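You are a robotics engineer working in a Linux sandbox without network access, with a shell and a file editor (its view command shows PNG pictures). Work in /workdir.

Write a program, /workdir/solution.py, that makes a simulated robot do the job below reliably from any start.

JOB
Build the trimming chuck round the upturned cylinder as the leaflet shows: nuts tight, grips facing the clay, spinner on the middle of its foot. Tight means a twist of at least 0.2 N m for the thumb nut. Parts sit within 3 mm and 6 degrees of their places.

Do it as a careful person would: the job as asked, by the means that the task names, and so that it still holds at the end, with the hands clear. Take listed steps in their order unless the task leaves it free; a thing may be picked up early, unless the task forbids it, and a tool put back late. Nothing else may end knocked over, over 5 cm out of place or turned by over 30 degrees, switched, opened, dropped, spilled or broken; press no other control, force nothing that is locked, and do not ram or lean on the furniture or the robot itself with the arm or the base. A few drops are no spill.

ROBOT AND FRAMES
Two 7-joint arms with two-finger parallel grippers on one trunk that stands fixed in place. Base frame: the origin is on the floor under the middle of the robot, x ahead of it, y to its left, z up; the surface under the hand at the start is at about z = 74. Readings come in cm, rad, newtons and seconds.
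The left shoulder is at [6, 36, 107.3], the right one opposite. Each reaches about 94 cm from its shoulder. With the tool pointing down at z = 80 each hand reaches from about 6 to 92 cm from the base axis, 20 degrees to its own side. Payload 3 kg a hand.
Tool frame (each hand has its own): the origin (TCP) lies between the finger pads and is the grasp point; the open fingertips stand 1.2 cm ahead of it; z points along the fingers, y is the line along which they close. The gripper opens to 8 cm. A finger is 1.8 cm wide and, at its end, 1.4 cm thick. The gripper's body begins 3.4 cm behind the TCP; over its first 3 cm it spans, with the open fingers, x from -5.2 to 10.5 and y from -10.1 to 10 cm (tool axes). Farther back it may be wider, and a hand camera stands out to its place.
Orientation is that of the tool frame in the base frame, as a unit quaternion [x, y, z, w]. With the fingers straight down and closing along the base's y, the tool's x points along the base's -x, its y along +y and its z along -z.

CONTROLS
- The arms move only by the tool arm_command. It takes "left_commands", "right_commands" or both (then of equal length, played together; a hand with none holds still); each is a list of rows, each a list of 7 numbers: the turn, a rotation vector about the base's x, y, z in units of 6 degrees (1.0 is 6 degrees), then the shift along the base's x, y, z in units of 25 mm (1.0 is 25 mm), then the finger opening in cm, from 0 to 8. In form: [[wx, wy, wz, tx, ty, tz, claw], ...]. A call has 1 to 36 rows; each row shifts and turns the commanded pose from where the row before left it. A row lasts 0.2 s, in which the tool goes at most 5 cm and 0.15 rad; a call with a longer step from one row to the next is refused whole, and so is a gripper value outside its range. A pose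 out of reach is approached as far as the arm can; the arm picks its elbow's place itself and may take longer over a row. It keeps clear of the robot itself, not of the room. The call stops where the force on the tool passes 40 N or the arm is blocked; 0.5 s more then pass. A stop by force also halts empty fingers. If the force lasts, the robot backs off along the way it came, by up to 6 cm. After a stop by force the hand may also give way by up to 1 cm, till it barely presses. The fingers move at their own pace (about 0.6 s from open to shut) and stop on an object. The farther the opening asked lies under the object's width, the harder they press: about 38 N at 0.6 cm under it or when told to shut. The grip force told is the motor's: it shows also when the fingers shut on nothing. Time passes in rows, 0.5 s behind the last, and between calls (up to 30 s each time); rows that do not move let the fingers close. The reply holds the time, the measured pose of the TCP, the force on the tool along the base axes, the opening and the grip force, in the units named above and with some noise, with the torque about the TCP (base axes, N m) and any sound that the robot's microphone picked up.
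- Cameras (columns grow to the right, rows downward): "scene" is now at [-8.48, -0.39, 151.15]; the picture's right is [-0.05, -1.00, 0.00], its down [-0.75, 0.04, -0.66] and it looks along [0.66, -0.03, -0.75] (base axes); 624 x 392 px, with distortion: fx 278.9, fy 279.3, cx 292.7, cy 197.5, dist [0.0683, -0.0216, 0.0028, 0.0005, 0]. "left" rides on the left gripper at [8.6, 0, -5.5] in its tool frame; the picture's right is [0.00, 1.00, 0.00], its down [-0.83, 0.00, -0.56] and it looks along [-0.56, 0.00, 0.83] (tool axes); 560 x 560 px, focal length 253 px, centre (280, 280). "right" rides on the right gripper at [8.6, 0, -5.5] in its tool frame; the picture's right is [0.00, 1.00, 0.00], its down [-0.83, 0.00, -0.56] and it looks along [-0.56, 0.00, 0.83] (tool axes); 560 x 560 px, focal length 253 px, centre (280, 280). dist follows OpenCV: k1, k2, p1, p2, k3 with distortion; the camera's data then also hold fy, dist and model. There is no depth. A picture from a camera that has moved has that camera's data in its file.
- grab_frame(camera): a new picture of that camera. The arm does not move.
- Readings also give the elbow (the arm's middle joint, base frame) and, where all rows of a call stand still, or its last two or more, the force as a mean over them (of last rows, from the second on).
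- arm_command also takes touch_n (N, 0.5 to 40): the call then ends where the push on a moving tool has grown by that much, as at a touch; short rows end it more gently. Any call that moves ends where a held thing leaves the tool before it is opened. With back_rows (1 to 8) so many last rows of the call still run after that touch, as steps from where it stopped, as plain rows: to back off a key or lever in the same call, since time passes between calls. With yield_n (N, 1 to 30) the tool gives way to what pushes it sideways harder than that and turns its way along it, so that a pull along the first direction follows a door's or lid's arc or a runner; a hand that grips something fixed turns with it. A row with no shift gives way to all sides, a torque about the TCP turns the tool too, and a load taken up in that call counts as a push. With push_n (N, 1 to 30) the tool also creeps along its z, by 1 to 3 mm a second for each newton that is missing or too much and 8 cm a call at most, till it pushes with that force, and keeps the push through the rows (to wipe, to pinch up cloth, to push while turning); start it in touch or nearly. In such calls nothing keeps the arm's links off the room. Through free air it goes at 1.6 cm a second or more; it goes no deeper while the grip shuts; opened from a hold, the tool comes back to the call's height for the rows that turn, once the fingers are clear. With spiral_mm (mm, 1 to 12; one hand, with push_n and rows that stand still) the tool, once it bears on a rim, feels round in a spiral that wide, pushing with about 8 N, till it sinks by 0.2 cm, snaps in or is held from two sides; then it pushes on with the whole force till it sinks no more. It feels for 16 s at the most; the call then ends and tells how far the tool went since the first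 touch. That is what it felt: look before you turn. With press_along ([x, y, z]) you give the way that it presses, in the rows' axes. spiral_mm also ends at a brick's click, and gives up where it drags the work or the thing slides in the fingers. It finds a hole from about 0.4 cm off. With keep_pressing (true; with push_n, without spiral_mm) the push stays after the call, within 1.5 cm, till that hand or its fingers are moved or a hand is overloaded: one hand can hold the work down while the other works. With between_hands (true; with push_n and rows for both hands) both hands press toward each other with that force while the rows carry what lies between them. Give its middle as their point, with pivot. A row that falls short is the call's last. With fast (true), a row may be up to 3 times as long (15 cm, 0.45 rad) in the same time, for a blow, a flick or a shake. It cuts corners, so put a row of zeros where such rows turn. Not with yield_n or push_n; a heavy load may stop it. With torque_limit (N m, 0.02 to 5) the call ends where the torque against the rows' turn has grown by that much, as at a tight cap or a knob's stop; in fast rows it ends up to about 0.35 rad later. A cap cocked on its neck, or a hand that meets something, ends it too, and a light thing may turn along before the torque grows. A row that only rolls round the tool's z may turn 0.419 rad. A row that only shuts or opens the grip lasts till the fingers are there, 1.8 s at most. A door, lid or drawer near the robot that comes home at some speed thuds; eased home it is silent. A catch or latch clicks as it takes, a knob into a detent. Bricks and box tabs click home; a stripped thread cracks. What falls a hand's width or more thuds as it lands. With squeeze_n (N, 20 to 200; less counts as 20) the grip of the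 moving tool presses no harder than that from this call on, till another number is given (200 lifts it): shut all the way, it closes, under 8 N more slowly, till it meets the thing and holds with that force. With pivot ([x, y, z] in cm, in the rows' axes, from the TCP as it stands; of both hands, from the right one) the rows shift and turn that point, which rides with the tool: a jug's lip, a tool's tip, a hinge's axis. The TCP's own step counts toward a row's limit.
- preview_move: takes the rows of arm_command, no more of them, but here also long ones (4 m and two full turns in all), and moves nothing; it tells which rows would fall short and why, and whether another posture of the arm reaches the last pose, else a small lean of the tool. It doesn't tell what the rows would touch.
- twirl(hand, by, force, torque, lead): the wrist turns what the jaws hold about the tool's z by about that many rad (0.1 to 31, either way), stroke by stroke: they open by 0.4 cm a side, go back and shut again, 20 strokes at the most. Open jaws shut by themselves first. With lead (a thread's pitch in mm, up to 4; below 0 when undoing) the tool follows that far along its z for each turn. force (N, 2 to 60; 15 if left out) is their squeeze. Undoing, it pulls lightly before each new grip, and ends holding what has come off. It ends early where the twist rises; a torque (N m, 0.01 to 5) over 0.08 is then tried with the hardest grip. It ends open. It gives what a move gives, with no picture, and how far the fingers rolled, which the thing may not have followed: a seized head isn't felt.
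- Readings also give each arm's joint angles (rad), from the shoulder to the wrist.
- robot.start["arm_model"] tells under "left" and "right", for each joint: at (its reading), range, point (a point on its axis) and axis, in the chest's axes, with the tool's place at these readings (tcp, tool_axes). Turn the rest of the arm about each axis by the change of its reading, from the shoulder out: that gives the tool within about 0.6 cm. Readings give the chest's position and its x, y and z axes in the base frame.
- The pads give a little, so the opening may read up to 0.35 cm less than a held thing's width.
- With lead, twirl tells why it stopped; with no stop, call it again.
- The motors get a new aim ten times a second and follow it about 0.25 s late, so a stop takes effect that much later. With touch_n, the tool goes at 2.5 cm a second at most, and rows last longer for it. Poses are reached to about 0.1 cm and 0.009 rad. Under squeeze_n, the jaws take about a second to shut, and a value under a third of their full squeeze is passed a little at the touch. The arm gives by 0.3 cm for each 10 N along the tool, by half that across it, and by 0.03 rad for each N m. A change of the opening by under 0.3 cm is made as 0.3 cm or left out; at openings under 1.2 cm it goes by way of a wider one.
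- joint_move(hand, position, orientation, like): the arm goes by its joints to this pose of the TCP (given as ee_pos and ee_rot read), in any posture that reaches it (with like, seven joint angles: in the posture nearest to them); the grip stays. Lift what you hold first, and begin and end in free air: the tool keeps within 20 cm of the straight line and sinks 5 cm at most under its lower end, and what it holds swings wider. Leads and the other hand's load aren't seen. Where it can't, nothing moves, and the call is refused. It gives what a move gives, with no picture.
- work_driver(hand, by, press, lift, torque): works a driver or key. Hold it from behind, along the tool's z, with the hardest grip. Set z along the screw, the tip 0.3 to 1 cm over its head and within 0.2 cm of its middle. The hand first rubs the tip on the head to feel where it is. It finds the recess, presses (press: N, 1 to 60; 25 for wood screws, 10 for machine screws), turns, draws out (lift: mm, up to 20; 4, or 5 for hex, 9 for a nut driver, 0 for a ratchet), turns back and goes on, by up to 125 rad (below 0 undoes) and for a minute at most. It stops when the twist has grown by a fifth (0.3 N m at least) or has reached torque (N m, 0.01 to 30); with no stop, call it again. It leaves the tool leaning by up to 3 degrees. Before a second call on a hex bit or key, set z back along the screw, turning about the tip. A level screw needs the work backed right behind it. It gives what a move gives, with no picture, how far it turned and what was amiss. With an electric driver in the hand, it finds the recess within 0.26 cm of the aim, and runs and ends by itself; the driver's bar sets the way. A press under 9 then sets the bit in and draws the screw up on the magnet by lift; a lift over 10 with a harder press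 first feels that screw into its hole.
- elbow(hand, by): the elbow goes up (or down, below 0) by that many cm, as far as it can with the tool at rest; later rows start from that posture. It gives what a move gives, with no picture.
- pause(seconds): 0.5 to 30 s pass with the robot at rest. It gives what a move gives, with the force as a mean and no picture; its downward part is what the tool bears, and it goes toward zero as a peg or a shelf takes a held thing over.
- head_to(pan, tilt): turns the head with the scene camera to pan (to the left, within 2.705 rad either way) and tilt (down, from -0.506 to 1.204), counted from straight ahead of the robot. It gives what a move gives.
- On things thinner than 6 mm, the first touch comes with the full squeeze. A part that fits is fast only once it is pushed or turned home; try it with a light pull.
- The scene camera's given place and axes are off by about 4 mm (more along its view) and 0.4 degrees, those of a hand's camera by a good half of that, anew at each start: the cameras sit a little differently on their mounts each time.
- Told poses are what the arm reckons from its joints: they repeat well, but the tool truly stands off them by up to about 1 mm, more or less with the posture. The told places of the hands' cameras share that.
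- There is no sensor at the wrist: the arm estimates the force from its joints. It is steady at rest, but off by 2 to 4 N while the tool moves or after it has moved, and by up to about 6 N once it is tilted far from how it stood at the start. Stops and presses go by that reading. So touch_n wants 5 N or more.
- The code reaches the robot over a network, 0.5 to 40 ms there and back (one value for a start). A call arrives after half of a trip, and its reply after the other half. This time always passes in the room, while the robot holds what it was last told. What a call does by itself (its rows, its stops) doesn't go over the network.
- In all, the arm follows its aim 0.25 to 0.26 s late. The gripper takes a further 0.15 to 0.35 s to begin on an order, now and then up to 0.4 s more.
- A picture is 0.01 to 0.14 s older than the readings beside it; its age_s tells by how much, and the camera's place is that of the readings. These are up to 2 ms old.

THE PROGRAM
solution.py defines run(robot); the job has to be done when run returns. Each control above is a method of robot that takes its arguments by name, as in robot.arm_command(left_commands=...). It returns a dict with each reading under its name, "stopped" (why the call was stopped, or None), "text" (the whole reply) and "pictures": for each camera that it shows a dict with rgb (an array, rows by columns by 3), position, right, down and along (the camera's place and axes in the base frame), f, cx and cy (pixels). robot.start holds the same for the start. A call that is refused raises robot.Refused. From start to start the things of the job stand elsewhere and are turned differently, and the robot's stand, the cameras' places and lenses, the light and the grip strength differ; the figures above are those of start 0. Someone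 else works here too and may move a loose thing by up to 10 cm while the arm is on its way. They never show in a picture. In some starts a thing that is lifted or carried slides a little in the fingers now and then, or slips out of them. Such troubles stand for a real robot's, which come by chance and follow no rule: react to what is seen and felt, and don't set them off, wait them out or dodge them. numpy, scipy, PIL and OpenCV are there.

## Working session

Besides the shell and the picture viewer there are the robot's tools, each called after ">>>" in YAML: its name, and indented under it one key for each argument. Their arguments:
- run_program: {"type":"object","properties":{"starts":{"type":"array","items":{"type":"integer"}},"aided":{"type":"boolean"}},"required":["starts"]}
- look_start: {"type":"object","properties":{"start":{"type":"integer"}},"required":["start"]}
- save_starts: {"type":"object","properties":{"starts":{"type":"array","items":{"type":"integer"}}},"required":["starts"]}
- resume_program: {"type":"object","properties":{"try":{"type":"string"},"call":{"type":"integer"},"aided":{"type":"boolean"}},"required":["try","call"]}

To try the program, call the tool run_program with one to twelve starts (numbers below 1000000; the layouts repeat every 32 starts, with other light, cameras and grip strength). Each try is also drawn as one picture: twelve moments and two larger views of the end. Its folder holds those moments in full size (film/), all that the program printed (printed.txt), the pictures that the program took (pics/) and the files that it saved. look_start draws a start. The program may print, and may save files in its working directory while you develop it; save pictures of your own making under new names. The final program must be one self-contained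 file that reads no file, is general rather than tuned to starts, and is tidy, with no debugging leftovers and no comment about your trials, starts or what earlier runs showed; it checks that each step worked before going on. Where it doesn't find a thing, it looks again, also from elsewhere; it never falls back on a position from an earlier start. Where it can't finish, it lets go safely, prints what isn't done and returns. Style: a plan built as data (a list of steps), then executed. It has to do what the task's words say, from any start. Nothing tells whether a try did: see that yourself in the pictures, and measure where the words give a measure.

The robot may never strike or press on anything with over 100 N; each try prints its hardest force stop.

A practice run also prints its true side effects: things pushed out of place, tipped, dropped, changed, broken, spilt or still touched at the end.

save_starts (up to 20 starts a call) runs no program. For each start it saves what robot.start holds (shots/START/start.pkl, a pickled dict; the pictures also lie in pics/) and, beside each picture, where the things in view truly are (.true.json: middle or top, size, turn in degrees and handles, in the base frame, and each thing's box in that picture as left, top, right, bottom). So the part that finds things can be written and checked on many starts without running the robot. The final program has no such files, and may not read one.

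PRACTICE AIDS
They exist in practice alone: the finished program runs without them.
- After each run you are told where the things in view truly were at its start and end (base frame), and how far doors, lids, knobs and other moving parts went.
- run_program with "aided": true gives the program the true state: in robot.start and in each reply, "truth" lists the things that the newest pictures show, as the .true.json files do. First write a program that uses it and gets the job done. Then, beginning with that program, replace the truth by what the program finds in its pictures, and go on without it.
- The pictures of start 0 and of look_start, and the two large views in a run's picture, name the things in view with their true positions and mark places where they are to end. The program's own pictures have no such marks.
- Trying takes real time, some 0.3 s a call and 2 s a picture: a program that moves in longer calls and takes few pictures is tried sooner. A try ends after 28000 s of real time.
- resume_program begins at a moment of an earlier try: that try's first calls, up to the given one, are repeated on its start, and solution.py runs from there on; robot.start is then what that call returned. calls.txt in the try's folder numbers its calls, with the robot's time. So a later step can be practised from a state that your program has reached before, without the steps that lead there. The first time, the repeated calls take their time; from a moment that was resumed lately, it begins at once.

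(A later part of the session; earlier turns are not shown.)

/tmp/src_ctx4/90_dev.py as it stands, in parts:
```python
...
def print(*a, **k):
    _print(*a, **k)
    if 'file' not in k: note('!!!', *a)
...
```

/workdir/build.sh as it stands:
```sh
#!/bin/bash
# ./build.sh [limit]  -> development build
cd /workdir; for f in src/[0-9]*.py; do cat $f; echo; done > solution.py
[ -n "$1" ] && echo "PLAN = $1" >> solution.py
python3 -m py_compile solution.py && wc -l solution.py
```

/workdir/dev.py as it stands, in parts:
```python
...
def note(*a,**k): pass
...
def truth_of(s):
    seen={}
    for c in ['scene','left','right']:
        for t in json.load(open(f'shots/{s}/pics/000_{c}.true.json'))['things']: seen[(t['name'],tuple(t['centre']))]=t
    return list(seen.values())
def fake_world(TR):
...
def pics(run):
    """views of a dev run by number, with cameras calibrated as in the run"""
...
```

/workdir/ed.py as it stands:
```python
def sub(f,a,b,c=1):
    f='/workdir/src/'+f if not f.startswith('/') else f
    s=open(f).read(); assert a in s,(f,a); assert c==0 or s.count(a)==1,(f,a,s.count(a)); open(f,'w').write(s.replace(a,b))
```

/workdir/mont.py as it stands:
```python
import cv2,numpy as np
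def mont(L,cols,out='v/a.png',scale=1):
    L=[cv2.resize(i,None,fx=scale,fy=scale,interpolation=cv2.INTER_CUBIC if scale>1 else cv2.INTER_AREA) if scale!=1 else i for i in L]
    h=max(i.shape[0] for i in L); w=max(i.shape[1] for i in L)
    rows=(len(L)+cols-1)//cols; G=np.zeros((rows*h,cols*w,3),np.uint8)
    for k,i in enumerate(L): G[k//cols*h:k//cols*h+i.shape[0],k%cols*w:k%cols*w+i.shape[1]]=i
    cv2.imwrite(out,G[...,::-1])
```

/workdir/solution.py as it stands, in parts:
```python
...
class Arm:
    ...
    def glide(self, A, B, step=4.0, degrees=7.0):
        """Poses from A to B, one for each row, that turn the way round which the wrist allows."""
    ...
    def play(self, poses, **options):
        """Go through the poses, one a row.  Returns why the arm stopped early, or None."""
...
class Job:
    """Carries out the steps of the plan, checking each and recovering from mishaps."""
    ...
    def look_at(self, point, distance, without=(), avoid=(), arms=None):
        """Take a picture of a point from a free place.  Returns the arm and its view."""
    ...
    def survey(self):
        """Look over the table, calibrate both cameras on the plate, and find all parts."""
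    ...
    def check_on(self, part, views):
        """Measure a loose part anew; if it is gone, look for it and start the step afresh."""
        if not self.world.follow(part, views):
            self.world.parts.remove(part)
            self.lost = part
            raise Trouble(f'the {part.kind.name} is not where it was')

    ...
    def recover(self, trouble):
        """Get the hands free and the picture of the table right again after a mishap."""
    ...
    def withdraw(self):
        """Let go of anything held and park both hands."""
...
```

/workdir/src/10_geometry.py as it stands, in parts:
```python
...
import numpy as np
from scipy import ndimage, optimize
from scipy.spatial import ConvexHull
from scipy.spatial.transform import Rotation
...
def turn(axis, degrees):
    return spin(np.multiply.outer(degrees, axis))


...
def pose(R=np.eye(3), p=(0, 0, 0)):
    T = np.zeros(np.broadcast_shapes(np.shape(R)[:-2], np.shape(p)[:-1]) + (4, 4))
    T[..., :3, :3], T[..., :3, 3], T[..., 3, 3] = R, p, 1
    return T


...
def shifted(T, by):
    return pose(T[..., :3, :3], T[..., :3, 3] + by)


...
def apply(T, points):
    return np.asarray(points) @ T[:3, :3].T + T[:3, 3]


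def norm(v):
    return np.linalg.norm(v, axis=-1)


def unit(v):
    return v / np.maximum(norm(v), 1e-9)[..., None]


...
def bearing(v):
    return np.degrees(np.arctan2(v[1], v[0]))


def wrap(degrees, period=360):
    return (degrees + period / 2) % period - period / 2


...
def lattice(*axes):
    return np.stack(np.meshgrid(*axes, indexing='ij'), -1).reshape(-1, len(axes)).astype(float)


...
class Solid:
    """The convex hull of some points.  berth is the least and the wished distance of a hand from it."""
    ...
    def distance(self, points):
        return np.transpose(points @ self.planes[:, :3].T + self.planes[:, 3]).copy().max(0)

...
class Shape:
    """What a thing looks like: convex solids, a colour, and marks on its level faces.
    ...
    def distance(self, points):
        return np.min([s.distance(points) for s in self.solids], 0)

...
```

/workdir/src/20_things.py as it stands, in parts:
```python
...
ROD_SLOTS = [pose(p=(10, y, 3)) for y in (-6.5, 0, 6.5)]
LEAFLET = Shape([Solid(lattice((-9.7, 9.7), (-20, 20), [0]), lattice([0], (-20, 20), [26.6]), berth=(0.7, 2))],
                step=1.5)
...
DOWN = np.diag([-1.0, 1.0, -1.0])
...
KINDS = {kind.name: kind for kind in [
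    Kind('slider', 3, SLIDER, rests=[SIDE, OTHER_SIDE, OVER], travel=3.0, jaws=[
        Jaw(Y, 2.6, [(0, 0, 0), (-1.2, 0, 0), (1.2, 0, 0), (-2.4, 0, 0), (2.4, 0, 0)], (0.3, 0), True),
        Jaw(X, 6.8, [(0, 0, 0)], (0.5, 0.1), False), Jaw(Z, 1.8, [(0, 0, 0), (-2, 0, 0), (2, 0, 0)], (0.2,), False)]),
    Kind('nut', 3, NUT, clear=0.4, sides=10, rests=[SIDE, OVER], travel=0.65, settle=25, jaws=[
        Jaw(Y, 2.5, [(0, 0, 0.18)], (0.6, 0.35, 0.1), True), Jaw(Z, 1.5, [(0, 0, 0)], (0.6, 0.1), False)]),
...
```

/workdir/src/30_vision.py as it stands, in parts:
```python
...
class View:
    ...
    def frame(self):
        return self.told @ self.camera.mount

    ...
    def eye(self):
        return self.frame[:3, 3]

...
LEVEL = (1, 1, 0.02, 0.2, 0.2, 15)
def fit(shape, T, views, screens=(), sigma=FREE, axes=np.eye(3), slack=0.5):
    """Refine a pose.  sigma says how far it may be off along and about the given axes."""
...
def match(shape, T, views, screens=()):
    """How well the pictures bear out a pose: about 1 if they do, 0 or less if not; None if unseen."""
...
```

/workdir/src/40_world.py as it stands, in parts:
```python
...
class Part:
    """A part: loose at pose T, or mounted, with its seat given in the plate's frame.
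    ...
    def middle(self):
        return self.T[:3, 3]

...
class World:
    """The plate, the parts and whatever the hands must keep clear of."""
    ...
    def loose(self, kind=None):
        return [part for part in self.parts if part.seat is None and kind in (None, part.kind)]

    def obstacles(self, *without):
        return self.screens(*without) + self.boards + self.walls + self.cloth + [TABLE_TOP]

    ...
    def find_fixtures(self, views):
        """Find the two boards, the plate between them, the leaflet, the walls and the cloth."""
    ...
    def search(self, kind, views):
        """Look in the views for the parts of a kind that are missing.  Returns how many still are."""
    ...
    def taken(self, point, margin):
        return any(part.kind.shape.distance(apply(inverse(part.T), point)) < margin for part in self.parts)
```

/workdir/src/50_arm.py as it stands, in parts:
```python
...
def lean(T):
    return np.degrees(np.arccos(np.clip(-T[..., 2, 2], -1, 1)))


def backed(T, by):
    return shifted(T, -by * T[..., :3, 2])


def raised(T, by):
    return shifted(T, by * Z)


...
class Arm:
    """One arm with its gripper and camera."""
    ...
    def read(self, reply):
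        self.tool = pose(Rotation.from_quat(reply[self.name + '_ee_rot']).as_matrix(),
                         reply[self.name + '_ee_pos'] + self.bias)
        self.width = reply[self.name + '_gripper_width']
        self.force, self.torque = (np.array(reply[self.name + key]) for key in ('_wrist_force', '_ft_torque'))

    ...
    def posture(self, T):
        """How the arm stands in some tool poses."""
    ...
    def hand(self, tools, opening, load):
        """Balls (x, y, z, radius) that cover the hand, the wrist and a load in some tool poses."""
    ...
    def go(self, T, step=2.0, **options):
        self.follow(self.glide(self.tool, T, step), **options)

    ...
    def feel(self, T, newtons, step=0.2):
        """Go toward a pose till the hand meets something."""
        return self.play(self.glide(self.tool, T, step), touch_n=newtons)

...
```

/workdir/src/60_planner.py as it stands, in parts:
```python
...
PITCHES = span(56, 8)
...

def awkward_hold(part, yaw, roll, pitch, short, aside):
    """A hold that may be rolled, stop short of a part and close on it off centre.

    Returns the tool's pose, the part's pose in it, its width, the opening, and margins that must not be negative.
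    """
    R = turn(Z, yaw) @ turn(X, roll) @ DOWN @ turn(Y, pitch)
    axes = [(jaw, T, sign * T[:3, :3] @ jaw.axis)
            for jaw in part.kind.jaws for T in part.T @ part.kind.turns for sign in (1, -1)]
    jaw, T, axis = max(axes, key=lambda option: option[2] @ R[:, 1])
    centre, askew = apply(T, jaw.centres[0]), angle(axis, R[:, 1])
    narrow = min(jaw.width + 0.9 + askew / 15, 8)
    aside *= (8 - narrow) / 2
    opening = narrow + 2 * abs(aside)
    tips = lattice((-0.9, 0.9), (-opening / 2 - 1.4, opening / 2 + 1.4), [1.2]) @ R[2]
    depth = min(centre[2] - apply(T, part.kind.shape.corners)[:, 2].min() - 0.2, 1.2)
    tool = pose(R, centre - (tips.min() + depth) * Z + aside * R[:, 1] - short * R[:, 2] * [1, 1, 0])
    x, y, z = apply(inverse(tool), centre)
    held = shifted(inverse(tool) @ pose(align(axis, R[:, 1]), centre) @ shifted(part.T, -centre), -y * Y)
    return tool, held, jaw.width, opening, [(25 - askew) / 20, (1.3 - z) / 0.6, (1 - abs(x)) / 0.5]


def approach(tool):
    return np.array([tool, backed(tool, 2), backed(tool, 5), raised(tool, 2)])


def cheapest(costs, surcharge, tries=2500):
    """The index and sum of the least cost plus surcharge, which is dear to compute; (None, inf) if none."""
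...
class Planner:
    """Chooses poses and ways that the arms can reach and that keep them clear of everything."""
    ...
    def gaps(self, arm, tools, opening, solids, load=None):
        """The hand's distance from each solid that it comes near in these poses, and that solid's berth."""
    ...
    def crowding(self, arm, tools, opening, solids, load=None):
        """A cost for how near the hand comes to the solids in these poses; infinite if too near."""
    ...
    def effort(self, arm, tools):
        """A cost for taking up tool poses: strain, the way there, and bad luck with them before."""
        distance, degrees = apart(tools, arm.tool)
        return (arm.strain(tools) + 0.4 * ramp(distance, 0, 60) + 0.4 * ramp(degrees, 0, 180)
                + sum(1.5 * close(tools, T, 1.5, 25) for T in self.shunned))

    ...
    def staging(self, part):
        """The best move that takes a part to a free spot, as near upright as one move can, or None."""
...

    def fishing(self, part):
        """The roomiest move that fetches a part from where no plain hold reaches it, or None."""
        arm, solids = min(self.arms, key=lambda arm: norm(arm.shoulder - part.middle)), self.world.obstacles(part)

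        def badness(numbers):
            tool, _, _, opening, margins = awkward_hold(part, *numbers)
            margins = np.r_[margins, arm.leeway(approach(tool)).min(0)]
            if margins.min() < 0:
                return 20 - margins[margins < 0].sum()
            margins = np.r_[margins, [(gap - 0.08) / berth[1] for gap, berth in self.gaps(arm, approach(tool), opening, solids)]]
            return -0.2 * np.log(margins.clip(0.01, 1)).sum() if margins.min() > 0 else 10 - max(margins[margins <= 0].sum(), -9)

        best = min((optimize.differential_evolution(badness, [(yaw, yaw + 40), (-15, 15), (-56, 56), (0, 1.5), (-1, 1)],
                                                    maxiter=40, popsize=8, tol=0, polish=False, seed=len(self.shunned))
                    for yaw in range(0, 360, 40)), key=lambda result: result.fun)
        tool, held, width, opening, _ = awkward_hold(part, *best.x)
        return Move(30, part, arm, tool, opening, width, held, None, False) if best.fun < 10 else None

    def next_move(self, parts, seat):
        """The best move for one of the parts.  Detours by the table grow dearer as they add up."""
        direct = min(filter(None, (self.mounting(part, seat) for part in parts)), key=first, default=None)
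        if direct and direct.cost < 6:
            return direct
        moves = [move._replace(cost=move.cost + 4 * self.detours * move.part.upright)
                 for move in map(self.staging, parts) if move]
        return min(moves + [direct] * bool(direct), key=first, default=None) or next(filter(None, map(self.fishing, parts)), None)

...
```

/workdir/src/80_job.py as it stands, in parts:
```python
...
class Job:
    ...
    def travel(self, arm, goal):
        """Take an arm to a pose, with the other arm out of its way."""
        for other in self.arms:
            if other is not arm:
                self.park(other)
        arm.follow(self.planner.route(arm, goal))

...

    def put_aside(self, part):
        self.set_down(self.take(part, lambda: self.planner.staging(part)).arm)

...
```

View /workdir/v/a.png

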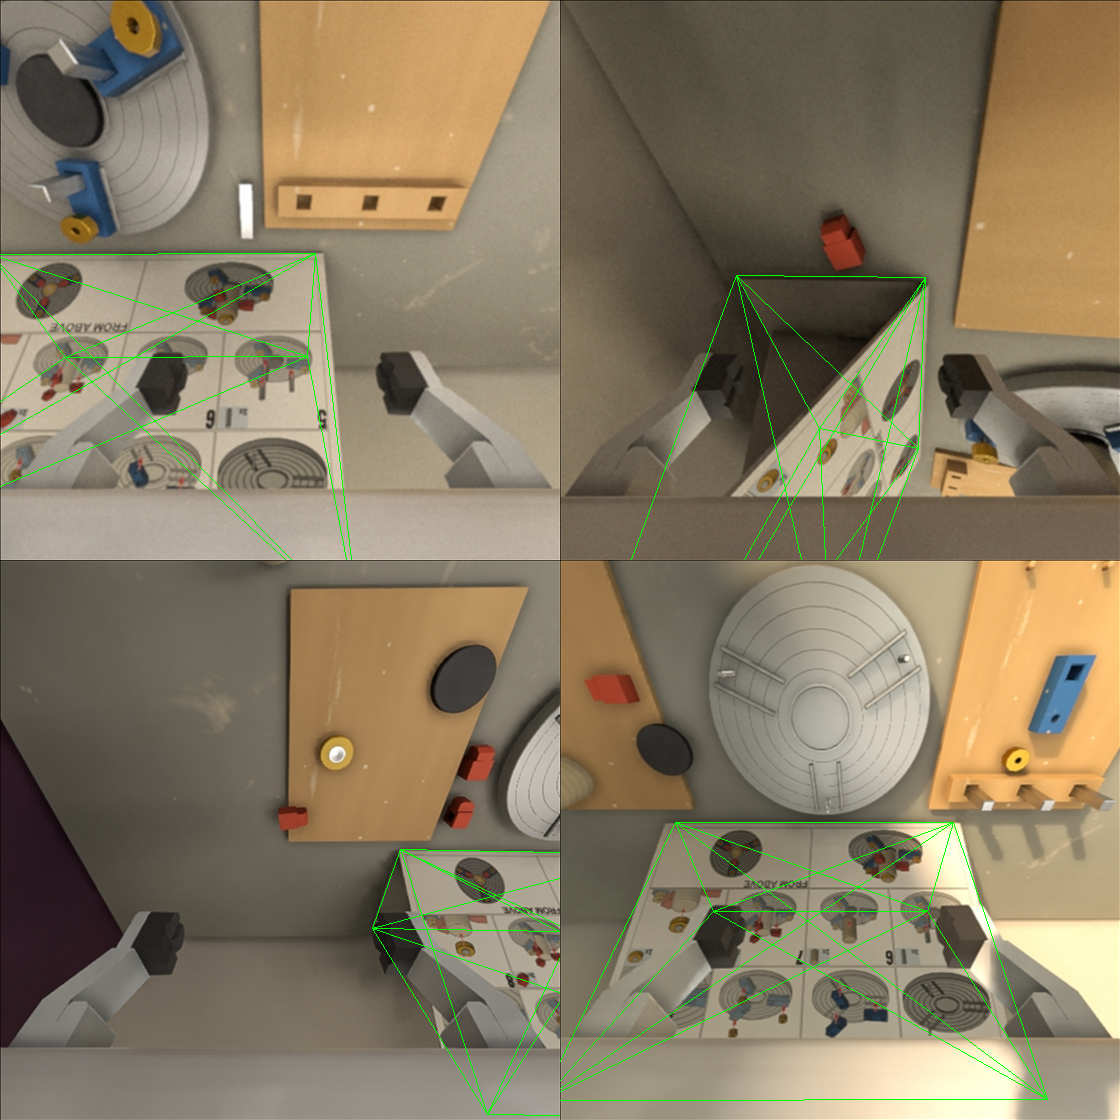

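```bash
cd /workdir && cat > x1.py <<'E'
exec(open('dev.py').read())
D=[]
for run in ('020_start9','020_start13','020_start7','020_start3'):
    V=pics(run); w=World(); views=[V(k) for k in range(1,17)]; w.find_fixtures(views[:8])
    L=w.furniture[-1]; c=L.corners[np.argsort(L.corners[:,2])[:4]].mean(0); 
    ridge=L.corners[np.argsort(L.corners[:,2])[4:]]; yaw=wrap(bearing(ridge[0]-ridge[1])-90,180)
    D.append((views,pose(turn(Z,yaw),c)))
def score(hw,hd,h,top=0):
    S=Shape([Solid(lattice((-hd,hd),(-hw,hw),[0]),lattice([0],(-hw,hw),[h]))],step=1.0); out=[]
    for views,T in D:
        T=T@pose(p=(hd-9.7,0,0))
        F=max((fit(S,T@pose(p=(0,dy,0)),views,(),LEVEL,slack=.8) for dy in (-1,0,1)),key=lambda F:match(S,F,views)); out.append(match(S,F,views))
    return np.array(out)
for p in ((20,9.7,26.6),(20.5,9.7,26.6),(21,9.7,26.6),(21.5,9.7,26.6),(21,10.2,28),(21,9.2,26.6),(21,10.2,26.6),(21,9.7,28)):
    print(p,score(*p),flush=True)
E
python3 x1.py
```

```text
(20, 9.7, 26.6) [0.2  0.15 0.26 0.25]
(20.5, 9.7, 26.6) [0.23 0.17 0.29 0.27]
(21, 9.7, 26.6) [0.19 0.17 0.25 0.29]
(21.5, 9.7, 26.6) [0.19 0.1  0.22 0.24]
(21, 10.2, 28) [0.2  0.17 0.25 0.27]
(21, 9.2, 26.6) [0.2  0.17 0.24 0.28]
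(21, 10.2, 26.6) [0.21 0.19 0.25 0.28]
(21, 9.7, 28) [0.2  0.17 0.23 0.28]
```

```bash
cd /workdir && cat > x1.py <<'E'
exec(open('dev.py').read())
def ray(v,px): return unit(v.frame[:3,:3]@np.r_[(np.array(px)-v.middle)/v.f,1])
def on(v,px,z=74): r=ray(v,px); return v.eye+r*(z-v.eye[2])/r[2]
v=pics('020_start3')(6); a,b=on(v,(107,263)),on(v,(401.5,262)); print(a,b,norm(a-b))
# side edge of the front face lies in the plane y=const through b
for px in ((486,525),(440,385)):
    r=ray(v,px); n=unit(b-a); t=((b-v.eye)@n)/(r@n); p=v.eye+t*r; print('edge',p-b, np.degrees(np.arctan2((p-b)[0],(p-b)[2])))
v2=pics('020_start13')(85); a,b=on(v2,(367,281)),on(v2,(179,279)); print(a,b,norm(a-b))
im=cv2.resize(v.rgb[240:560,60:500],None,fx=3,fy=3,interpolation=cv2.INTER_CUBIC).clip(0,255).astype(np.uint8); mont([im],1)
E
rm -f v/a.png; python3 x1.py
```

```text
[82.23 -2.88 74.  ] [82.05 39.61 74.  ] 42.49421614494618
edge [11.03  0.05 25.47] 23.422577641108948
edge [ 6.75  0.03 15.11] 24.073096196882396
[82.13 -7.72 74.  ] [101.55  -7.7   74.  ] 19.426723845293665
```

View /workdir/v/a.png

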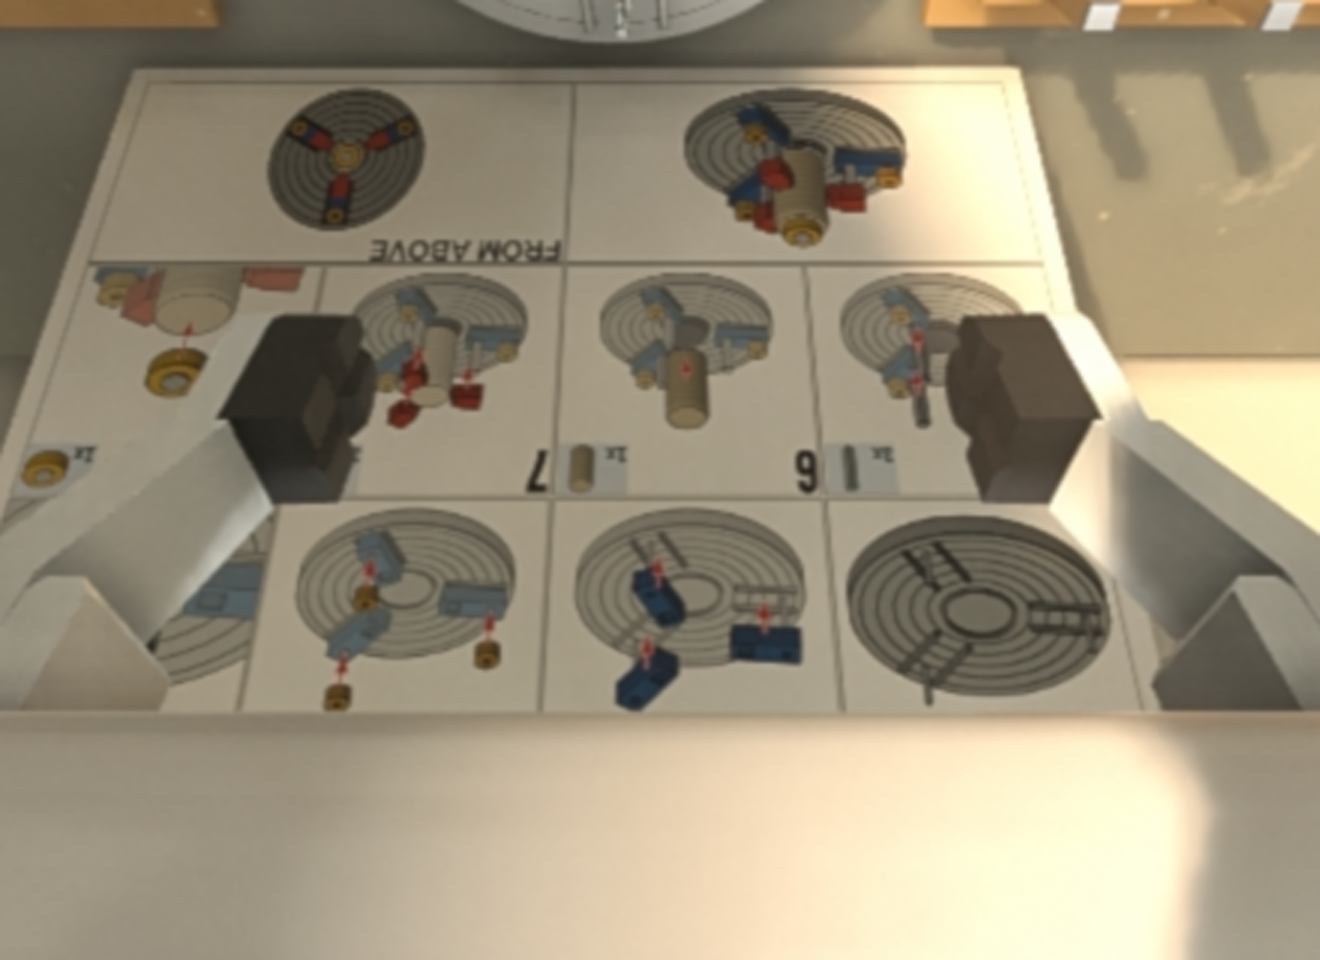

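```bash
cd /workdir && cp src/60_planner.py /workdir/planner_fishing.bak && python3 - <<'E'
from ed import sub
sub('20_things.py','lattice((-9.7, 9.7), (-20, 20), [0]), lattice([0], (-20, 20), [26.6])','lattice((-9.7, 9.7), (-21, 21), [0]), lattice([0], (-21, 21), [26.6])')
s=open('src/60_planner.py').read()
a=s.index('def awkward_hold'); b=s.index('def approach'); s=s[:a]+s[b:]
a=s.index('    def fishing'); b=s.index('    def next_move')
s=s[:a]+'''    def dragging(self, part):
        """How to press one fingertip on a part and draw it to where it can be taken.

        Returns (arm, opening, tool pose, shift), or None.
        """
        arm, solids = min(self.arms, key=lambda arm: norm(arm.shoulder - part.middle)), self.world.obstacles(part)
        corners = apply(part.T, part.kind.shape.corners)
        top = np.r_[part.middle[:2], corners[:, 2].max()]
        yaw, roll, pitch, side = lattice(range(0, 360, 10), (-14, -7, 0, 7, 14), PITCHES, (-1, 0, 1)).T
        R = turn(Z, yaw) @ turn(X, roll) @ DOWN @ turn(Y, pitch)
        tips = np.c_[0.9 * np.sign(pitch), 4.7 * side, 1.2 + 0 * side]
        tools = pose(R, top - (R @ tips[..., None])[..., 0])
        costs = self.effort(arm, tools) + (roll / 7) ** 2 + (pitch / 40) ** 2
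        for length, way in itertools.product((4, 7), sorted(range(-120, 121, 20), key=abs)):
            shift = length * turn(Z, way) @ unit((arm.shoulder - top) * [1, 1, 0])
            swept = np.vstack([corners + share * shift + 0.2 * Z for share in (0.25, 0.5, 0.75, 1)])
            if min(solid.distance(swept).min() for solid in solids) < 0.1:
                continue
            part.T = shifted(part.T, shift)
            helps = self.staging(part)
            part.T = shifted(part.T, -shift)
            if helps:
                index, _ = cheapest(costs, lambda k: self.crowding(
                    arm, [*approach(tools[k]), shifted(tools[k], shift / 2), shifted(tools[k], shift)], 8 * abs(side[k]), solids))
                if index:
                    return arm, 8 * abs(side[index]), tools[index], shift
        return None

'''+s[b:]
s=s.replace(" or next(filter(None, map(self.fishing, parts)), None)","")
open('src/60_planner.py','w').write(s)
sub('10_geometry.py',"from scipy import ndimage, optimize\n","from scipy import ndimage\n")
sub('80_job.py','''    def put_aside(''','''    def drag(self, part):
        """Draw a part that no grasp reaches into the open with a fingertip.  Returns whether that can be tried."""
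        plan = self.planner.dragging(part)
        if plan:
            arm, opening, tool, shift = plan
            note('drag', arm.name, opening, lean(tool), tool[:3, 1], shift)
            self.planner.shunned.append(tool)
            arm.opening = opening
            self.travel(arm, backed(tool, 5))
            arm.go(raised(tool, 0.8), 1)
            arm.feel(raised(tool, -0.4), 5, 0.1)
            note('pressed', arm.tool[2, 3] - tool[2, 3], arm.force)
            arm.feel(shifted(arm.tool, shift), 12, 0.4)
            note('dragged', (arm.tool - tool)[:3, 3], arm.force)
            arm.go(raised(arm.tool, 4), 1)
            part.T = shifted(part.T, (arm.tool - tool)[:3, 3] * [1, 1, 0])
        return bool(plan)

    def put_aside(''')
E
cat > x2.py <<'E'
exec(open('dev.py').read())
for s,name in ((14,'nut'),(13,'grip'),(15,'slider')):
    w=fake_world(truth_of(s))
    arms=[Arm(None,'left'),Arm(None,'right')]
    for a in arms: a.tool=a.parking; a.width=8
    pl=Planner(w,arms)
    p=max(w.loose(KINDS[name]),key=lambda p:p.middle[0])
    t=time.time(); m=pl.dragging(p)
    if m is None: print(s,None,time.time()-t); continue
    a,op,T,sh=m
    print(s,'%.0fs'%(time.time()-t),'lean',lean(T).round(),'pos',T[:3,3],'y',T[:3,1],'open',op,'shift',sh,'spare',a.posture(T).spare.round(2),np.sort([g-b[0] for g,b in pl.gaps(a,approach(T),op,w.obstacles(p))])[:3], 'low',a.hand([T],op,None)[:,2].min(),p.middle)
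E
python3 x2.py
```

```text
14 17s lean 32.0 pos [92.4  44.8  75.98] y [-0. -1.  0.] open 8.0 shift [-1.54  6.83  0.  ] spare 1.01 [0.41 0.46 0.74] low 74.48614532438023 [93.8 40.1 74.7]
13 1s lean 24.0 pos [ 83.74 -13.07  76.71] y [-0.98  0.17  0.  ] open 8.0 shift [-3.85 -1.09  0.  ] spare 1.76 [0.27 1.33 5.6 ] low 75.24787404246355 [ 88.6 -12.6  75. ]
15 0s lean 24.0 pos [90.66 43.47 76.53] y [-0.34  0.94  0.  ] open 8.0 shift [-4.   -0.16  0.  ] spare 1.44 [0.3  1.18 9.9 ] low 75.06787404246356 [93.5 39.5 74.9]
```

```bash
cd /workdir && ./build.sh && cat >> solution.py <<'E'
def _run(robot):
    job = Job(robot); job.survey(); w = job.world
    order = sorted([p for p in w.loose() if p.kind.name not in ('rod', 'cylinder')], key=lambda p: -p.middle[0])
    done = set()
    for part in order:
        if part.kind.name in done or len(done) > 2: continue
        done.add(part.kind.name)
        try:
            job.check_on(part, [job.look_at(part.middle, 9, [part])[1]])
            print(part.kind.name, part.middle, job.drag(part), part.middle)
            job.check_on(part, [job.look_at(part.middle, 9, [part])[1]])
            print('   now', part.middle, part.upright)
            if len(done) == 1: job.put_aside(part)
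        except Trouble as e: print(e); job.lost = None; job.recover(e)
    job.withdraw()
E
```

```text
1796 solution.py
```

>>> run_program:
  starts: [14,13,15]
  aided: true

```text
start 14: the program ran to its end; ended at 162 s after 71 calls; force stops 0; side effects: none; picture: runs/021_start14/film.png
truly, at the start (base frame, cm): chuck plate middle [70.5, 13.0, 76.6], turned -90.0 degrees; chuck slider middle [74.6, 51.6, 75.4], turned 134.0 degrees; chuck rod middle [81.3, 45.3, 77.9], turned -89.0 degrees; rubber grip middle [64.7, -1.8, 75.7], turned -144.0 degrees; chuck slider middle [71.4, 38.7, 75.8], turned 1.0 degrees; chuck rod middle [81.4, 38.8, 77.9], turned -89.0 degrees; rubber grip middle [61.9, -15.5, 75.9], turned -84.0 degrees; chuck slider middle [54.6, 19.9, 74.9], turned 112.0 degrees; chuck rod middle [81.4, 32.3, 77.9], turned -89.0 degrees; rubber grip middle [80.0, -29.1, 75.0], turned -22.0 degrees; rim cushion middle [55.5, -15.5, 75.1], turned -171.0 degrees; leather-hard cylinder middle [82.8, -19.6, 79.1], turned -89.0 degrees; trimming spinner middle [70.5, -18.5, 75.6], turned -94.0 degrees; thumb nut middle [54.1, 49.2, 74.7], turned 1.0 degrees; thumb nut middle [93.8, 40.1, 74.7], turned 127.0 degrees; thumb nut middle [58.9, 43.1, 75.6], turned -128.0 degrees
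truly, at the end (base frame, cm): chuck plate middle [70.5, 13.0, 76.6], turned -90.0 degrees; chuck slider middle [74.5, 51.7, 75.4], turned 134.0 degrees; chuck rod middle [81.3, 45.3, 77.9], turned -89.0 degrees; rubber grip middle [64.7, -1.8, 75.7], turned -144.0 degrees; chuck slider middle [71.4, 38.7, 75.8], turned 1.0 degrees; chuck rod middle [81.4, 38.8, 77.9], turned -89.0 degrees; rubber grip middle [61.9, -15.5, 75.9], turned -84.0 degrees; chuck slider middle [54.6, 19.9, 74.9], turned 112.0 degrees; chuck rod middle [81.4, 32.3, 77.9], turned -89.0 degrees; rubber grip middle [79.9, -28.9, 75.0], turned -19.0 degrees; rim cushion middle [55.5, -15.5, 75.1], turned -171.0 degrees; leather-hard cylinder middle [82.8, -19.6, 79.1], turned -89.0 degrees; trimming spinner middle [70.5, -18.5, 75.6], turned -94.0 degrees; thumb nut middle [54.1, 49.2, 74.7], turned 1.0 degrees; thumb nut middle [93.8, 40.1, 74.7], turned 127.0 degrees; thumb nut middle [58.9, 43.1, 75.6], turned -128.0 degrees
nut [93.73 40.05 74.74] False [93.73 40.05 74.74]
   now [93.72 40.04 74.74] True
the nut cannot be taken
grip [ 79.86 -29.18  74.98] True [ 75.85 -29.62  74.98]
the grip is not where it was
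slider [74.57 51.51 75.44] True [70.72 52.07 75.44]
the slider is not where it was
t 162 calls 71 pics 23 real 216 cpu 46 elbow -42.6

start 13: the program ran to its end; ended at 144 s after 75 calls; force stops 0; side effects: none; picture: runs/021_start13/film.png
truly, at the start (base frame, cm): chuck plate middle [66.0, 13.4, 76.6], turned -97.0 degrees; chuck slider middle [48.8, 44.8, 74.9], turned -97.0 degrees; chuck rod middle [76.0, 46.0, 77.9], turned -90.0 degrees; rubber grip middle [88.6, -12.6, 75.0], turned 105.0 degrees; chuck slider middle [66.0, 39.5, 75.8], turned 0.0 degrees; chuck rod middle [76.0, 39.5, 77.9], turned -90.0 degrees; rubber grip middle [58.1, -21.5, 75.9], turned -123.0 degrees; chuck slider middle [71.6, 54.7, 74.9], turned -117.0 degrees; chuck rod middle [76.0, 33.0, 77.9], turned -90.0 degrees; rubber grip middle [71.5, -31.5, 75.0], turned 121.0 degrees; rim cushion middle [70.2, -6.4, 75.4], turned -52.0 degrees; leather-hard cylinder middle [39.6, -10.2, 78.2], turned -75.0 degrees; trimming spinner middle [66.5, -18.5, 75.6], turned -90.0 degrees; thumb nut middle [58.9, 37.7, 75.6], turned -28.0 degrees; thumb nut middle [61.3, 55.7, 74.7], turned -136.0 degrees; thumb nut middle [52.9, 29.7, 75.6], turned -161.0 degrees
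truly, at the end (base frame, cm): chuck plate middle [66.0, 13.4, 76.6], turned -97.0 degrees; chuck slider middle [48.8, 44.8, 74.9], turned -97.0 degrees; chuck rod middle [76.0, 46.0, 77.9], turned -90.0 degrees; rubber grip middle [88.6, -12.6, 75.0], turned 104.0 degrees; chuck slider middle [66.0, 39.5, 75.8], turned 0.0 degrees; chuck rod middle [76.0, 39.5, 77.9], turned -90.0 degrees; rubber grip middle [58.1, -21.5, 75.9], turned -123.0 degrees; chuck slider middle [70.6, 54.8, 74.9], turned -117.0 degrees; chuck rod middle [76.0, 33.0, 77.9], turned -90.0 degrees; rubber grip middle [71.5, -31.5, 75.0], turned 121.0 degrees; rim cushion middle [69.8, -6.6, 75.4], turned -52.0 degrees; leather-hard cylinder middle [39.6, -10.2, 78.2], turned -75.0 degrees; trimming spinner middle [66.5, -18.5, 75.6], turned -90.0 degrees; thumb nut middle [58.9, 37.7, 75.6], turned -28.0 degrees; thumb nut middle [61.3, 55.7, 74.7], turned -136.0 degrees; thumb nut middle [52.9, 29.7, 75.6], turned -161.0 degrees
grip [ 88.71 -12.61  74.98] True [ 84.86 -13.68  74.98]
the grip is not where it was
slider [71.48 54.77 74.9 ] True [67.51 55.04 74.9 ]
the slider is not where it was
cushion [70.19 -6.36 75.38] True [66.61 -8.16 75.38]
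the cushion is not where it was
t 144 calls 75 pics 22 real 174 cpu 18 elbow -38.89

start 15: the program ran to its end; ended at 174 s after 90 calls; force stops 0; side effects: none; picture: runs/021_start15/film.png
truly, at the start (base frame, cm): chuck plate middle [73.0, 1.3, 76.6], turned -92.0 degrees; chuck slider middle [93.5, 39.5, 74.9], turned -103.0 degrees; chuck rod middle [81.0, 36.0, 77.9], turned -90.0 degrees; rubber grip middle [53.2, -34.5, 75.0], turned -149.0 degrees; chuck slider middle [71.0, 29.5, 75.8], turned 0.0 degrees; chuck rod middle [81.0, 29.5, 77.9], turned -90.0 degrees; rubber grip middle [89.3, -23.6, 75.0], turned 147.0 degrees; chuck slider middle [72.5, 45.1, 74.9], turned 20.0 degrees; chuck rod middle [81.0, 23.0, 77.9], turned -90.0 degrees; rubber grip middle [77.1, -25.6, 75.9], turned 41.0 degrees; rim cushion middle [45.5, -25.0, 74.5], turned -70.0 degrees; leather-hard cylinder middle [76.6, -41.3, 76.7], turned -175.0 degrees; trimming spinner middle [71.5, -28.5, 75.6], turned -90.0 degrees; thumb nut middle [51.5, 30.9, 74.7], turned -97.0 degrees; thumb nut middle [58.1, 48.4, 74.7], turned 10.0 degrees; thumb nut middle [67.5, 38.4, 75.6], turned 91.0 degrees
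truly, at the end (base frame, cm): chuck plate middle [73.0, 1.3, 76.6], turned -92.0 degrees; chuck slider middle [40.1, 3.9, 74.9], turned -120.0 degrees; chuck rod middle [81.0, 36.0, 77.9], turned -90.0 degrees; rubber grip middle [53.2, -34.5, 75.0], turned -149.0 degrees; chuck slider middle [71.0, 29.5, 75.8], turned 0.0 degrees; chuck rod middle [81.0, 29.5, 77.9], turned -90.0 degrees; rubber grip middle [89.3, -23.6, 75.0], turned 147.0 degrees; chuck slider middle [72.5, 45.1, 74.9], turned 20.0 degrees; chuck rod middle [81.0, 23.0, 77.9], turned -90.0 degrees; rubber grip middle [77.1, -25.6, 75.9], turned 41.0 degrees; rim cushion middle [45.5, -25.0, 74.5], turned -70.0 degrees; leather-hard cylinder middle [76.6, -41.3, 76.7], turned -175.0 degrees; trimming spinner middle [71.2, -28.5, 75.6], turned -90.0 degrees; thumb nut middle [51.5, 30.9, 74.7], turned -97.0 degrees; thumb nut middle [58.1, 48.4, 74.7], turned 10.0 degrees; thumb nut middle [67.5, 38.4, 75.6], turned 91.0 degrees
slider [93.4 39.4 74.9] True [89.4  39.21 74.9 ]
   now [89.94 39.22 74.91] True
grip [ 89.28 -23.57  74.98] True [ 86.58 -26.58  74.98]
the grip is not where it was
spinner [ 71.35 -28.49  75.63] True [ 67.34 -28.97  75.63]
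the spinner is not where it was
t 174 calls 90 pics 25 real 220 cpu 19 elbow -37.71
```

```bash
cd /workdir && for s in 14 13 15; do grep -E "drag|press|STOP" runs/021_start$s/log.txt | cut -c1-150; done
```

```text
[121s c49 p20] drag right 8.0 0.0 [0. 1. 0.] [-3.98 -0.37  0.  ] 
[128s c52 p20] pressed 0.07 [-0.3  0.5  1.7] 
[130s c53 p20] dragged [-4.02 -0.41 -0.01] [-0.3  0.4  1.1] 
[142s c61 p22] drag left 0.0 0.0 [0. 1. 0.] [-3.97  0.51  0.  ] 
[150s c64 p22] pressed -0.26 [0.9 2.9 0.2] 
[153s c65 p22] dragged [-3.86  0.59 -0.28] [ 1.   0.8 -0.8] 
[82s c41 p17] drag right 8.0 24.0 [-0.98  0.17  0.  ] [-3.85 -1.09  0.  ] 
[88s c44 p17] pressed 0.79 [ 0.6 -0.1 -0.5] 
[91s c45 p17] dragged [-3.85 -1.08  0.74] [-0.1  0.5 -1.4] 
[104s c53 p19] drag left 0.0 0.0 [0. 1. 0.] [-3.99  0.28  0.  ] 
[111s c56 p19] pressed -0.01 [-0.5  0.2  1.3] 
[114s c57 p19] dragged [-3.95  0.31  0.01] [1.7 0.6 1.4] 
[125s c65 p21] drag right 0.0 0.0 [0. 1. 0.] [-3.63 -1.68  0.  ] 
[132s c68 p21] pressed 0.15 [-1.  -0.6  0.4] 
[135s c69 p21] dragged [-3.59 -1.75  0.17] [-0.9 -0.1  0.1] 
[83s c40 p17] drag left 8.0 24.0 [ 0.5  -0.87  0.  ] [-4.   -0.16  0.  ] 
[94s c43 p17] pressed 0.69 [ 1.4 -1.   0.5] 
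[97s c44 p17] dragged [-3.92 -0.16  0.68] [ 1.6 -0.4  1.6] 
[139s c69 p22] drag right 8.0 16.0 [-0.64  0.77  0.  ] [-2.65 -3.    0.  ] 
[145s c72 p22] pressed 0.47 [-2.7 -0.1  0.9] 
[148s c73 p22] dragged [-2.66 -3.02  0.46] [ 0.3 -0.8  0.8] 
[156s c80 p24] drag right 0.0 0.0 [-0.64  0.77  0.  ] [-3.97 -0.46  0.  ] 
[163s c83 p24] pressed -0.08 [-1.1 -1.4  0.4] 
[166s c84 p24] dragged [-3.94 -0.47 -0.06] [ 0.6 -1.4  0.8] 
```

```bash
cd /workdir && python3 - <<'E'
from ed import sub
sub('60_planner.py','np.c_[0.9 * np.sign(pitch),','np.c_[-0.9 * np.sign(pitch),')
sub('80_job.py','''            arm.feel(shifted(arm.tool, shift), 12, 0.4)
''','''            arm.play([arm.tool] * 4 + arm.glide(arm.tool, shifted(arm.tool, shift), 0.3), push_n=7, press_along=[0, 0, -1])
''')
E
python3 x2.py; sed -n '/^def _run(robot):$/,$p' solution.py > drag_exp.txt; ./build.sh; cat drag_exp.txt >> solution.py
```

```text
14 13s lean 40.0 pos [93.72 44.8  76.94] y [-0. -1.  0.] open 8.0 shift [-3.78  5.89  0.  ] spare 0.84 [0.46 1.4  3.5 ] low 75.44 [93.8 40.1 74.7]
13 1s lean 32.0 pos [ 83.99 -11.66  77.47] y [-0.98  0.17  0.  ] open 8.0 shift [-3.85 -1.09  0.  ] spare 1.95 [ 0.94  5.44 24.84] low 75.98 [ 88.6 -12.6  75. ]
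15 0s lean 32.0 pos [92.01 43.96 77.29] y [-0.34  0.94  0.  ] open 8.0 shift [-4.   -0.16  0.  ] spare 1.62 [0.3  1.19 9.06] low 75.80000000000001 [93.5 39.5 74.9]
1796 solution.py
```

```bash
cd /workdir && cat >> dev.py <<'E'
def surveyed(run):
    """world as after the survey of a dev run"""
    V=pics(run); views=[V(k) for k in range(1,17)]; w=World(); w.find_fixtures(views[:8])
    w.parts=[Part(KINDS['rod'],s) for s in w.slots]
    for name in ('cylinder','slider','grip','cushion','nut','spinner'): w.search(KINDS[name],views)
    arms=[Arm(None,'right'),Arm(None,'left')]
    for a in arms: a.tool=a.parking; a.width=8
    return w,Planner(w,arms),V
E
cat > x3.py <<'E'
exec(open('dev.py').read())
w,pl,V=surveyed('021_start14')
L=w.furniture[-1]; print(L.corners.round(1))
p=max(w.loose(KINDS['nut']),key=lambda p:p.middle[0]); print(p.middle)
t=time.time(); m=pl.dragging(p)
if m:
    a,op,T,sh=m
    print('%.0fs'%(time.time()-t),'lean',lean(T).round(),'pos',T[:3,3],'y',T[:3,1],'open',op,'shift',sh,'spare',a.posture(T).spare.round(2),np.sort([g-b[0] for g,b in pl.gaps(a,approach(T),op,w.obstacles(p))])[:3])
else: print(None)
E
python3 x3.py
```

```text
[[ 87.6  -8.2  73.9]
 [ 87.9  33.8  74.1]
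 [107.   -8.4  73.9]
 [107.3  33.6  74.1]
 [ 97.3  -8.4 100.5]
 [ 97.6  33.6 100.7]]
[93.69 39.88 74.74]
None
```

>>> run_program:
  starts: [14,13,7]
  aided: true

```text
start 14: the program ran to its end; ended at 155 s after 67 calls; force stops 0; side effects: none; picture: runs/022_start14/film.png
truly, at the start (base frame, cm): chuck plate middle [70.5, 13.0, 76.6], turned -90.0 degrees; chuck slider middle [74.6, 51.6, 75.4], turned 134.0 degrees; chuck rod middle [81.3, 45.3, 77.9], turned -89.0 degrees; rubber grip middle [64.7, -1.8, 75.7], turned -144.0 degrees; chuck slider middle [71.4, 38.7, 75.8], turned 1.0 degrees; chuck rod middle [81.4, 38.8, 77.9], turned -89.0 degrees; rubber grip middle [61.9, -15.5, 75.9], turned -84.0 degrees; chuck slider middle [54.6, 19.9, 74.9], turned 112.0 degrees; chuck rod middle [81.4, 32.3, 77.9], turned -89.0 degrees; rubber grip middle [80.0, -29.1, 75.0], turned -22.0 degrees; rim cushion middle [55.5, -15.5, 75.1], turned -171.0 degrees; leather-hard cylinder middle [82.8, -19.6, 79.1], turned -89.0 degrees; trimming spinner middle [70.5, -18.5, 75.6], turned -94.0 degrees; thumb nut middle [54.1, 49.2, 74.7], turned 1.0 degrees; thumb nut middle [93.8, 40.1, 74.7], turned 127.0 degrees; thumb nut middle [58.9, 43.1, 75.6], turned -128.0 degrees
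truly, at the end (base frame, cm): chuck plate middle [70.5, 13.0, 76.6], turned -90.0 degrees; chuck slider middle [71.1, 50.9, 75.5], turned 133.0 degrees; chuck rod middle [81.3, 45.3, 77.9], turned -89.0 degrees; rubber grip middle [64.7, -1.8, 75.7], turned -144.0 degrees; chuck slider middle [71.4, 38.7, 75.8], turned 1.0 degrees; chuck rod middle [81.4, 38.8, 77.9], turned -89.0 degrees; rubber grip middle [61.9, -15.5, 75.9], turned -84.0 degrees; chuck slider middle [54.6, 19.9, 74.9], turned 112.0 degrees; chuck rod middle [81.4, 32.3, 77.9], turned -89.0 degrees; rubber grip middle [76.7, -29.4, 75.0], turned -23.0 degrees; rim cushion middle [55.5, -15.5, 75.1], turned -171.0 degrees; leather-hard cylinder middle [82.8, -19.6, 79.1], turned -89.0 degrees; trimming spinner middle [70.5, -18.5, 75.6], turned -94.0 degrees; thumb nut middle [54.1, 49.2, 74.7], turned 1.0 degrees; thumb nut middle [93.8, 40.1, 74.7], turned 127.0 degrees; thumb nut middle [58.9, 43.1, 75.6], turned -128.0 degrees
nut [93.73 40.07 74.74] False [93.73 40.07 74.74]
   now [93.73 40.05 74.74] True
the nut cannot be taken
grip [ 79.88 -29.18  74.98] True [ 75.96 -29.56  74.98]
   now [ 76.63 -29.45  74.98] True
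slider [74.55 51.51 75.48] True [70.63 50.64 75.48]
   now [71.13 50.8  75.45] True
t 155 calls 67 pics 23 real 183 cpu 45 elbow -42.71

start 13: the program ran to its end; ended at 177 s after 88 calls; force stops 0; side effects: none; picture: runs/022_start13/film.png
truly, at the start (base frame, cm): chuck plate middle [66.0, 13.4, 76.6], turned -97.0 degrees; chuck slider middle [48.8, 44.8, 74.9], turned -97.0 degrees; chuck rod middle [76.0, 46.0, 77.9], turned -90.0 degrees; rubber grip middle [88.6, -12.6, 75.0], turned 105.0 degrees; chuck slider middle [66.0, 39.5, 75.8], turned 0.0 degrees; chuck rod middle [76.0, 39.5, 77.9], turned -90.0 degrees; rubber grip middle [58.1, -21.5, 75.9], turned -123.0 degrees; chuck slider middle [71.6, 54.7, 74.9], turned -117.0 degrees; chuck rod middle [76.0, 33.0, 77.9], turned -90.0 degrees; rubber grip middle [71.5, -31.5, 75.0], turned 121.0 degrees; rim cushion middle [70.2, -6.4, 75.4], turned -52.0 degrees; leather-hard cylinder middle [39.6, -10.2, 78.2], turned -75.0 degrees; trimming spinner middle [66.5, -18.5, 75.6], turned -90.0 degrees; thumb nut middle [58.9, 37.7, 75.6], turned -28.0 degrees; thumb nut middle [61.3, 55.7, 74.7], turned -136.0 degrees; thumb nut middle [52.9, 29.7, 75.6], turned -161.0 degrees
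truly, at the end (base frame, cm): chuck plate middle [66.0, 13.4, 76.6], turned -97.0 degrees; chuck slider middle [48.8, 44.8, 74.9], turned -97.0 degrees; chuck rod middle [76.0, 46.0, 77.9], turned -90.0 degrees; rubber grip middle [39.9, 3.9, 75.0], turned 131.0 degrees; chuck slider middle [66.0, 39.5, 75.8], turned 0.0 degrees; chuck rod middle [76.0, 39.5, 77.9], turned -90.0 degrees; rubber grip middle [57.5, -21.8, 75.9], turned -123.0 degrees; chuck slider middle [67.7, 55.1, 74.9], turned -117.0 degrees; chuck rod middle [76.0, 33.0, 77.9], turned -90.0 degrees; rubber grip middle [71.5, -31.5, 75.0], turned 121.0 degrees; rim cushion middle [68.0, -7.3, 75.4], turned -51.0 degrees; leather-hard cylinder middle [39.6, -10.2, 78.2], turned -75.0 degrees; trimming spinner middle [66.0, -18.7, 75.6], turned -90.0 degrees; thumb nut middle [58.9, 37.7, 75.6], turned -28.0 degrees; thumb nut middle [61.3, 55.7, 74.7], turned -136.0 degrees; thumb nut middle [52.9, 29.7, 75.6], turned -161.0 degrees
grip [ 88.66 -12.56  74.98] True [ 84.88 -13.7   74.98]
   now [ 85.67 -13.68  74.98] True
slider [71.46 54.78 74.9 ] True [67.39 55.08 74.9 ]
   now [67.61 55.11 74.9 ] True
cushion [70.25 -6.36 75.38] True [66.56 -7.99 75.38]
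   now [67.94 -7.31 75.37] True
t 177 calls 88 pics 25 real 192 cpu 25 elbow -40.59

start 7: the program ran to its end; ended at 169 s after 83 calls; force stops 0; side effects: none; picture: runs/022_start7/film.png
truly, at the start (base frame, cm): chuck plate middle [72.3, 4.1, 76.6], turned -94.0 degrees; chuck slider middle [53.2, 18.3, 74.9], turned 25.0 degrees; chuck rod middle [81.0, 36.0, 77.9], turned -90.0 degrees; rubber grip middle [79.8, -33.3, 75.9], turned -84.0 degrees; chuck slider middle [71.0, 29.5, 75.8], turned 0.0 degrees; chuck rod middle [81.0, 29.5, 77.9], turned -90.0 degrees; rubber grip middle [72.9, -11.1, 75.0], turned 2.0 degrees; chuck slider middle [72.1, 44.6, 74.9], turned 148.0 degrees; chuck rod middle [81.0, 23.0, 77.9], turned -90.0 degrees; rubber grip middle [79.5, -10.8, 75.2], turned -1.0 degrees; rim cushion middle [64.5, -16.5, 75.4], turned 158.0 degrees; leather-hard cylinder middle [53.2, -35.4, 78.2], turned -148.0 degrees; trimming spinner middle [71.5, -28.5, 75.6], turned -90.0 degrees; thumb nut middle [64.0, 21.7, 75.6], turned -109.0 degrees; thumb nut middle [92.6, 42.3, 74.7], turned 99.0 degrees; thumb nut middle [54.8, 43.2, 74.7], turned 68.0 degrees
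truly, at the end (base frame, cm): chuck plate middle [72.3, 4.1, 76.6], turned -94.0 degrees; chuck slider middle [53.2, 18.3, 74.9], turned 25.0 degrees; chuck rod middle [81.0, 36.0, 77.9], turned -90.0 degrees; rubber grip middle [77.8, -33.5, 76.1], turned -90.0 degrees; chuck slider middle [71.0, 29.5, 75.8], turned 0.0 degrees; chuck rod middle [81.0, 29.5, 77.9], turned -90.0 degrees; rubber grip middle [72.9, -11.1, 75.0], turned 2.0 degrees; chuck slider middle [68.3, 44.0, 74.9], turned 148.0 degrees; chuck rod middle [81.0, 23.0, 77.9], turned -90.0 degrees; rubber grip middle [79.5, -10.8, 75.2], turned -1.0 degrees; rim cushion middle [64.5, -16.5, 75.4], turned 158.0 degrees; leather-hard cylinder middle [53.2, -35.4, 78.2], turned -148.0 degrees; trimming spinner middle [71.5, -28.5, 75.6], turned -90.0 degrees; thumb nut middle [64.0, 21.7, 75.6], turned -109.0 degrees; thumb nut middle [40.1, 4.0, 74.7], turned 90.0 degrees; thumb nut middle [54.8, 43.2, 74.7], turned 68.0 degrees
nut [92.46 42.17 74.74] True [88.73 41.85 74.74]
   now [88.65 41.93 74.74] True
grip [ 79.81 -33.28  75.74] True [ 75.76 -33.39  75.74]
   now [ 77.81 -33.45  75.91] False
slider [71.99 44.54 74.9 ] True [68.03 44.05 74.9 ]
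   now [68.19 43.99 74.9 ] True
t 169 calls 83 pics 25 real 188 cpu 24 elbow -40.3
```

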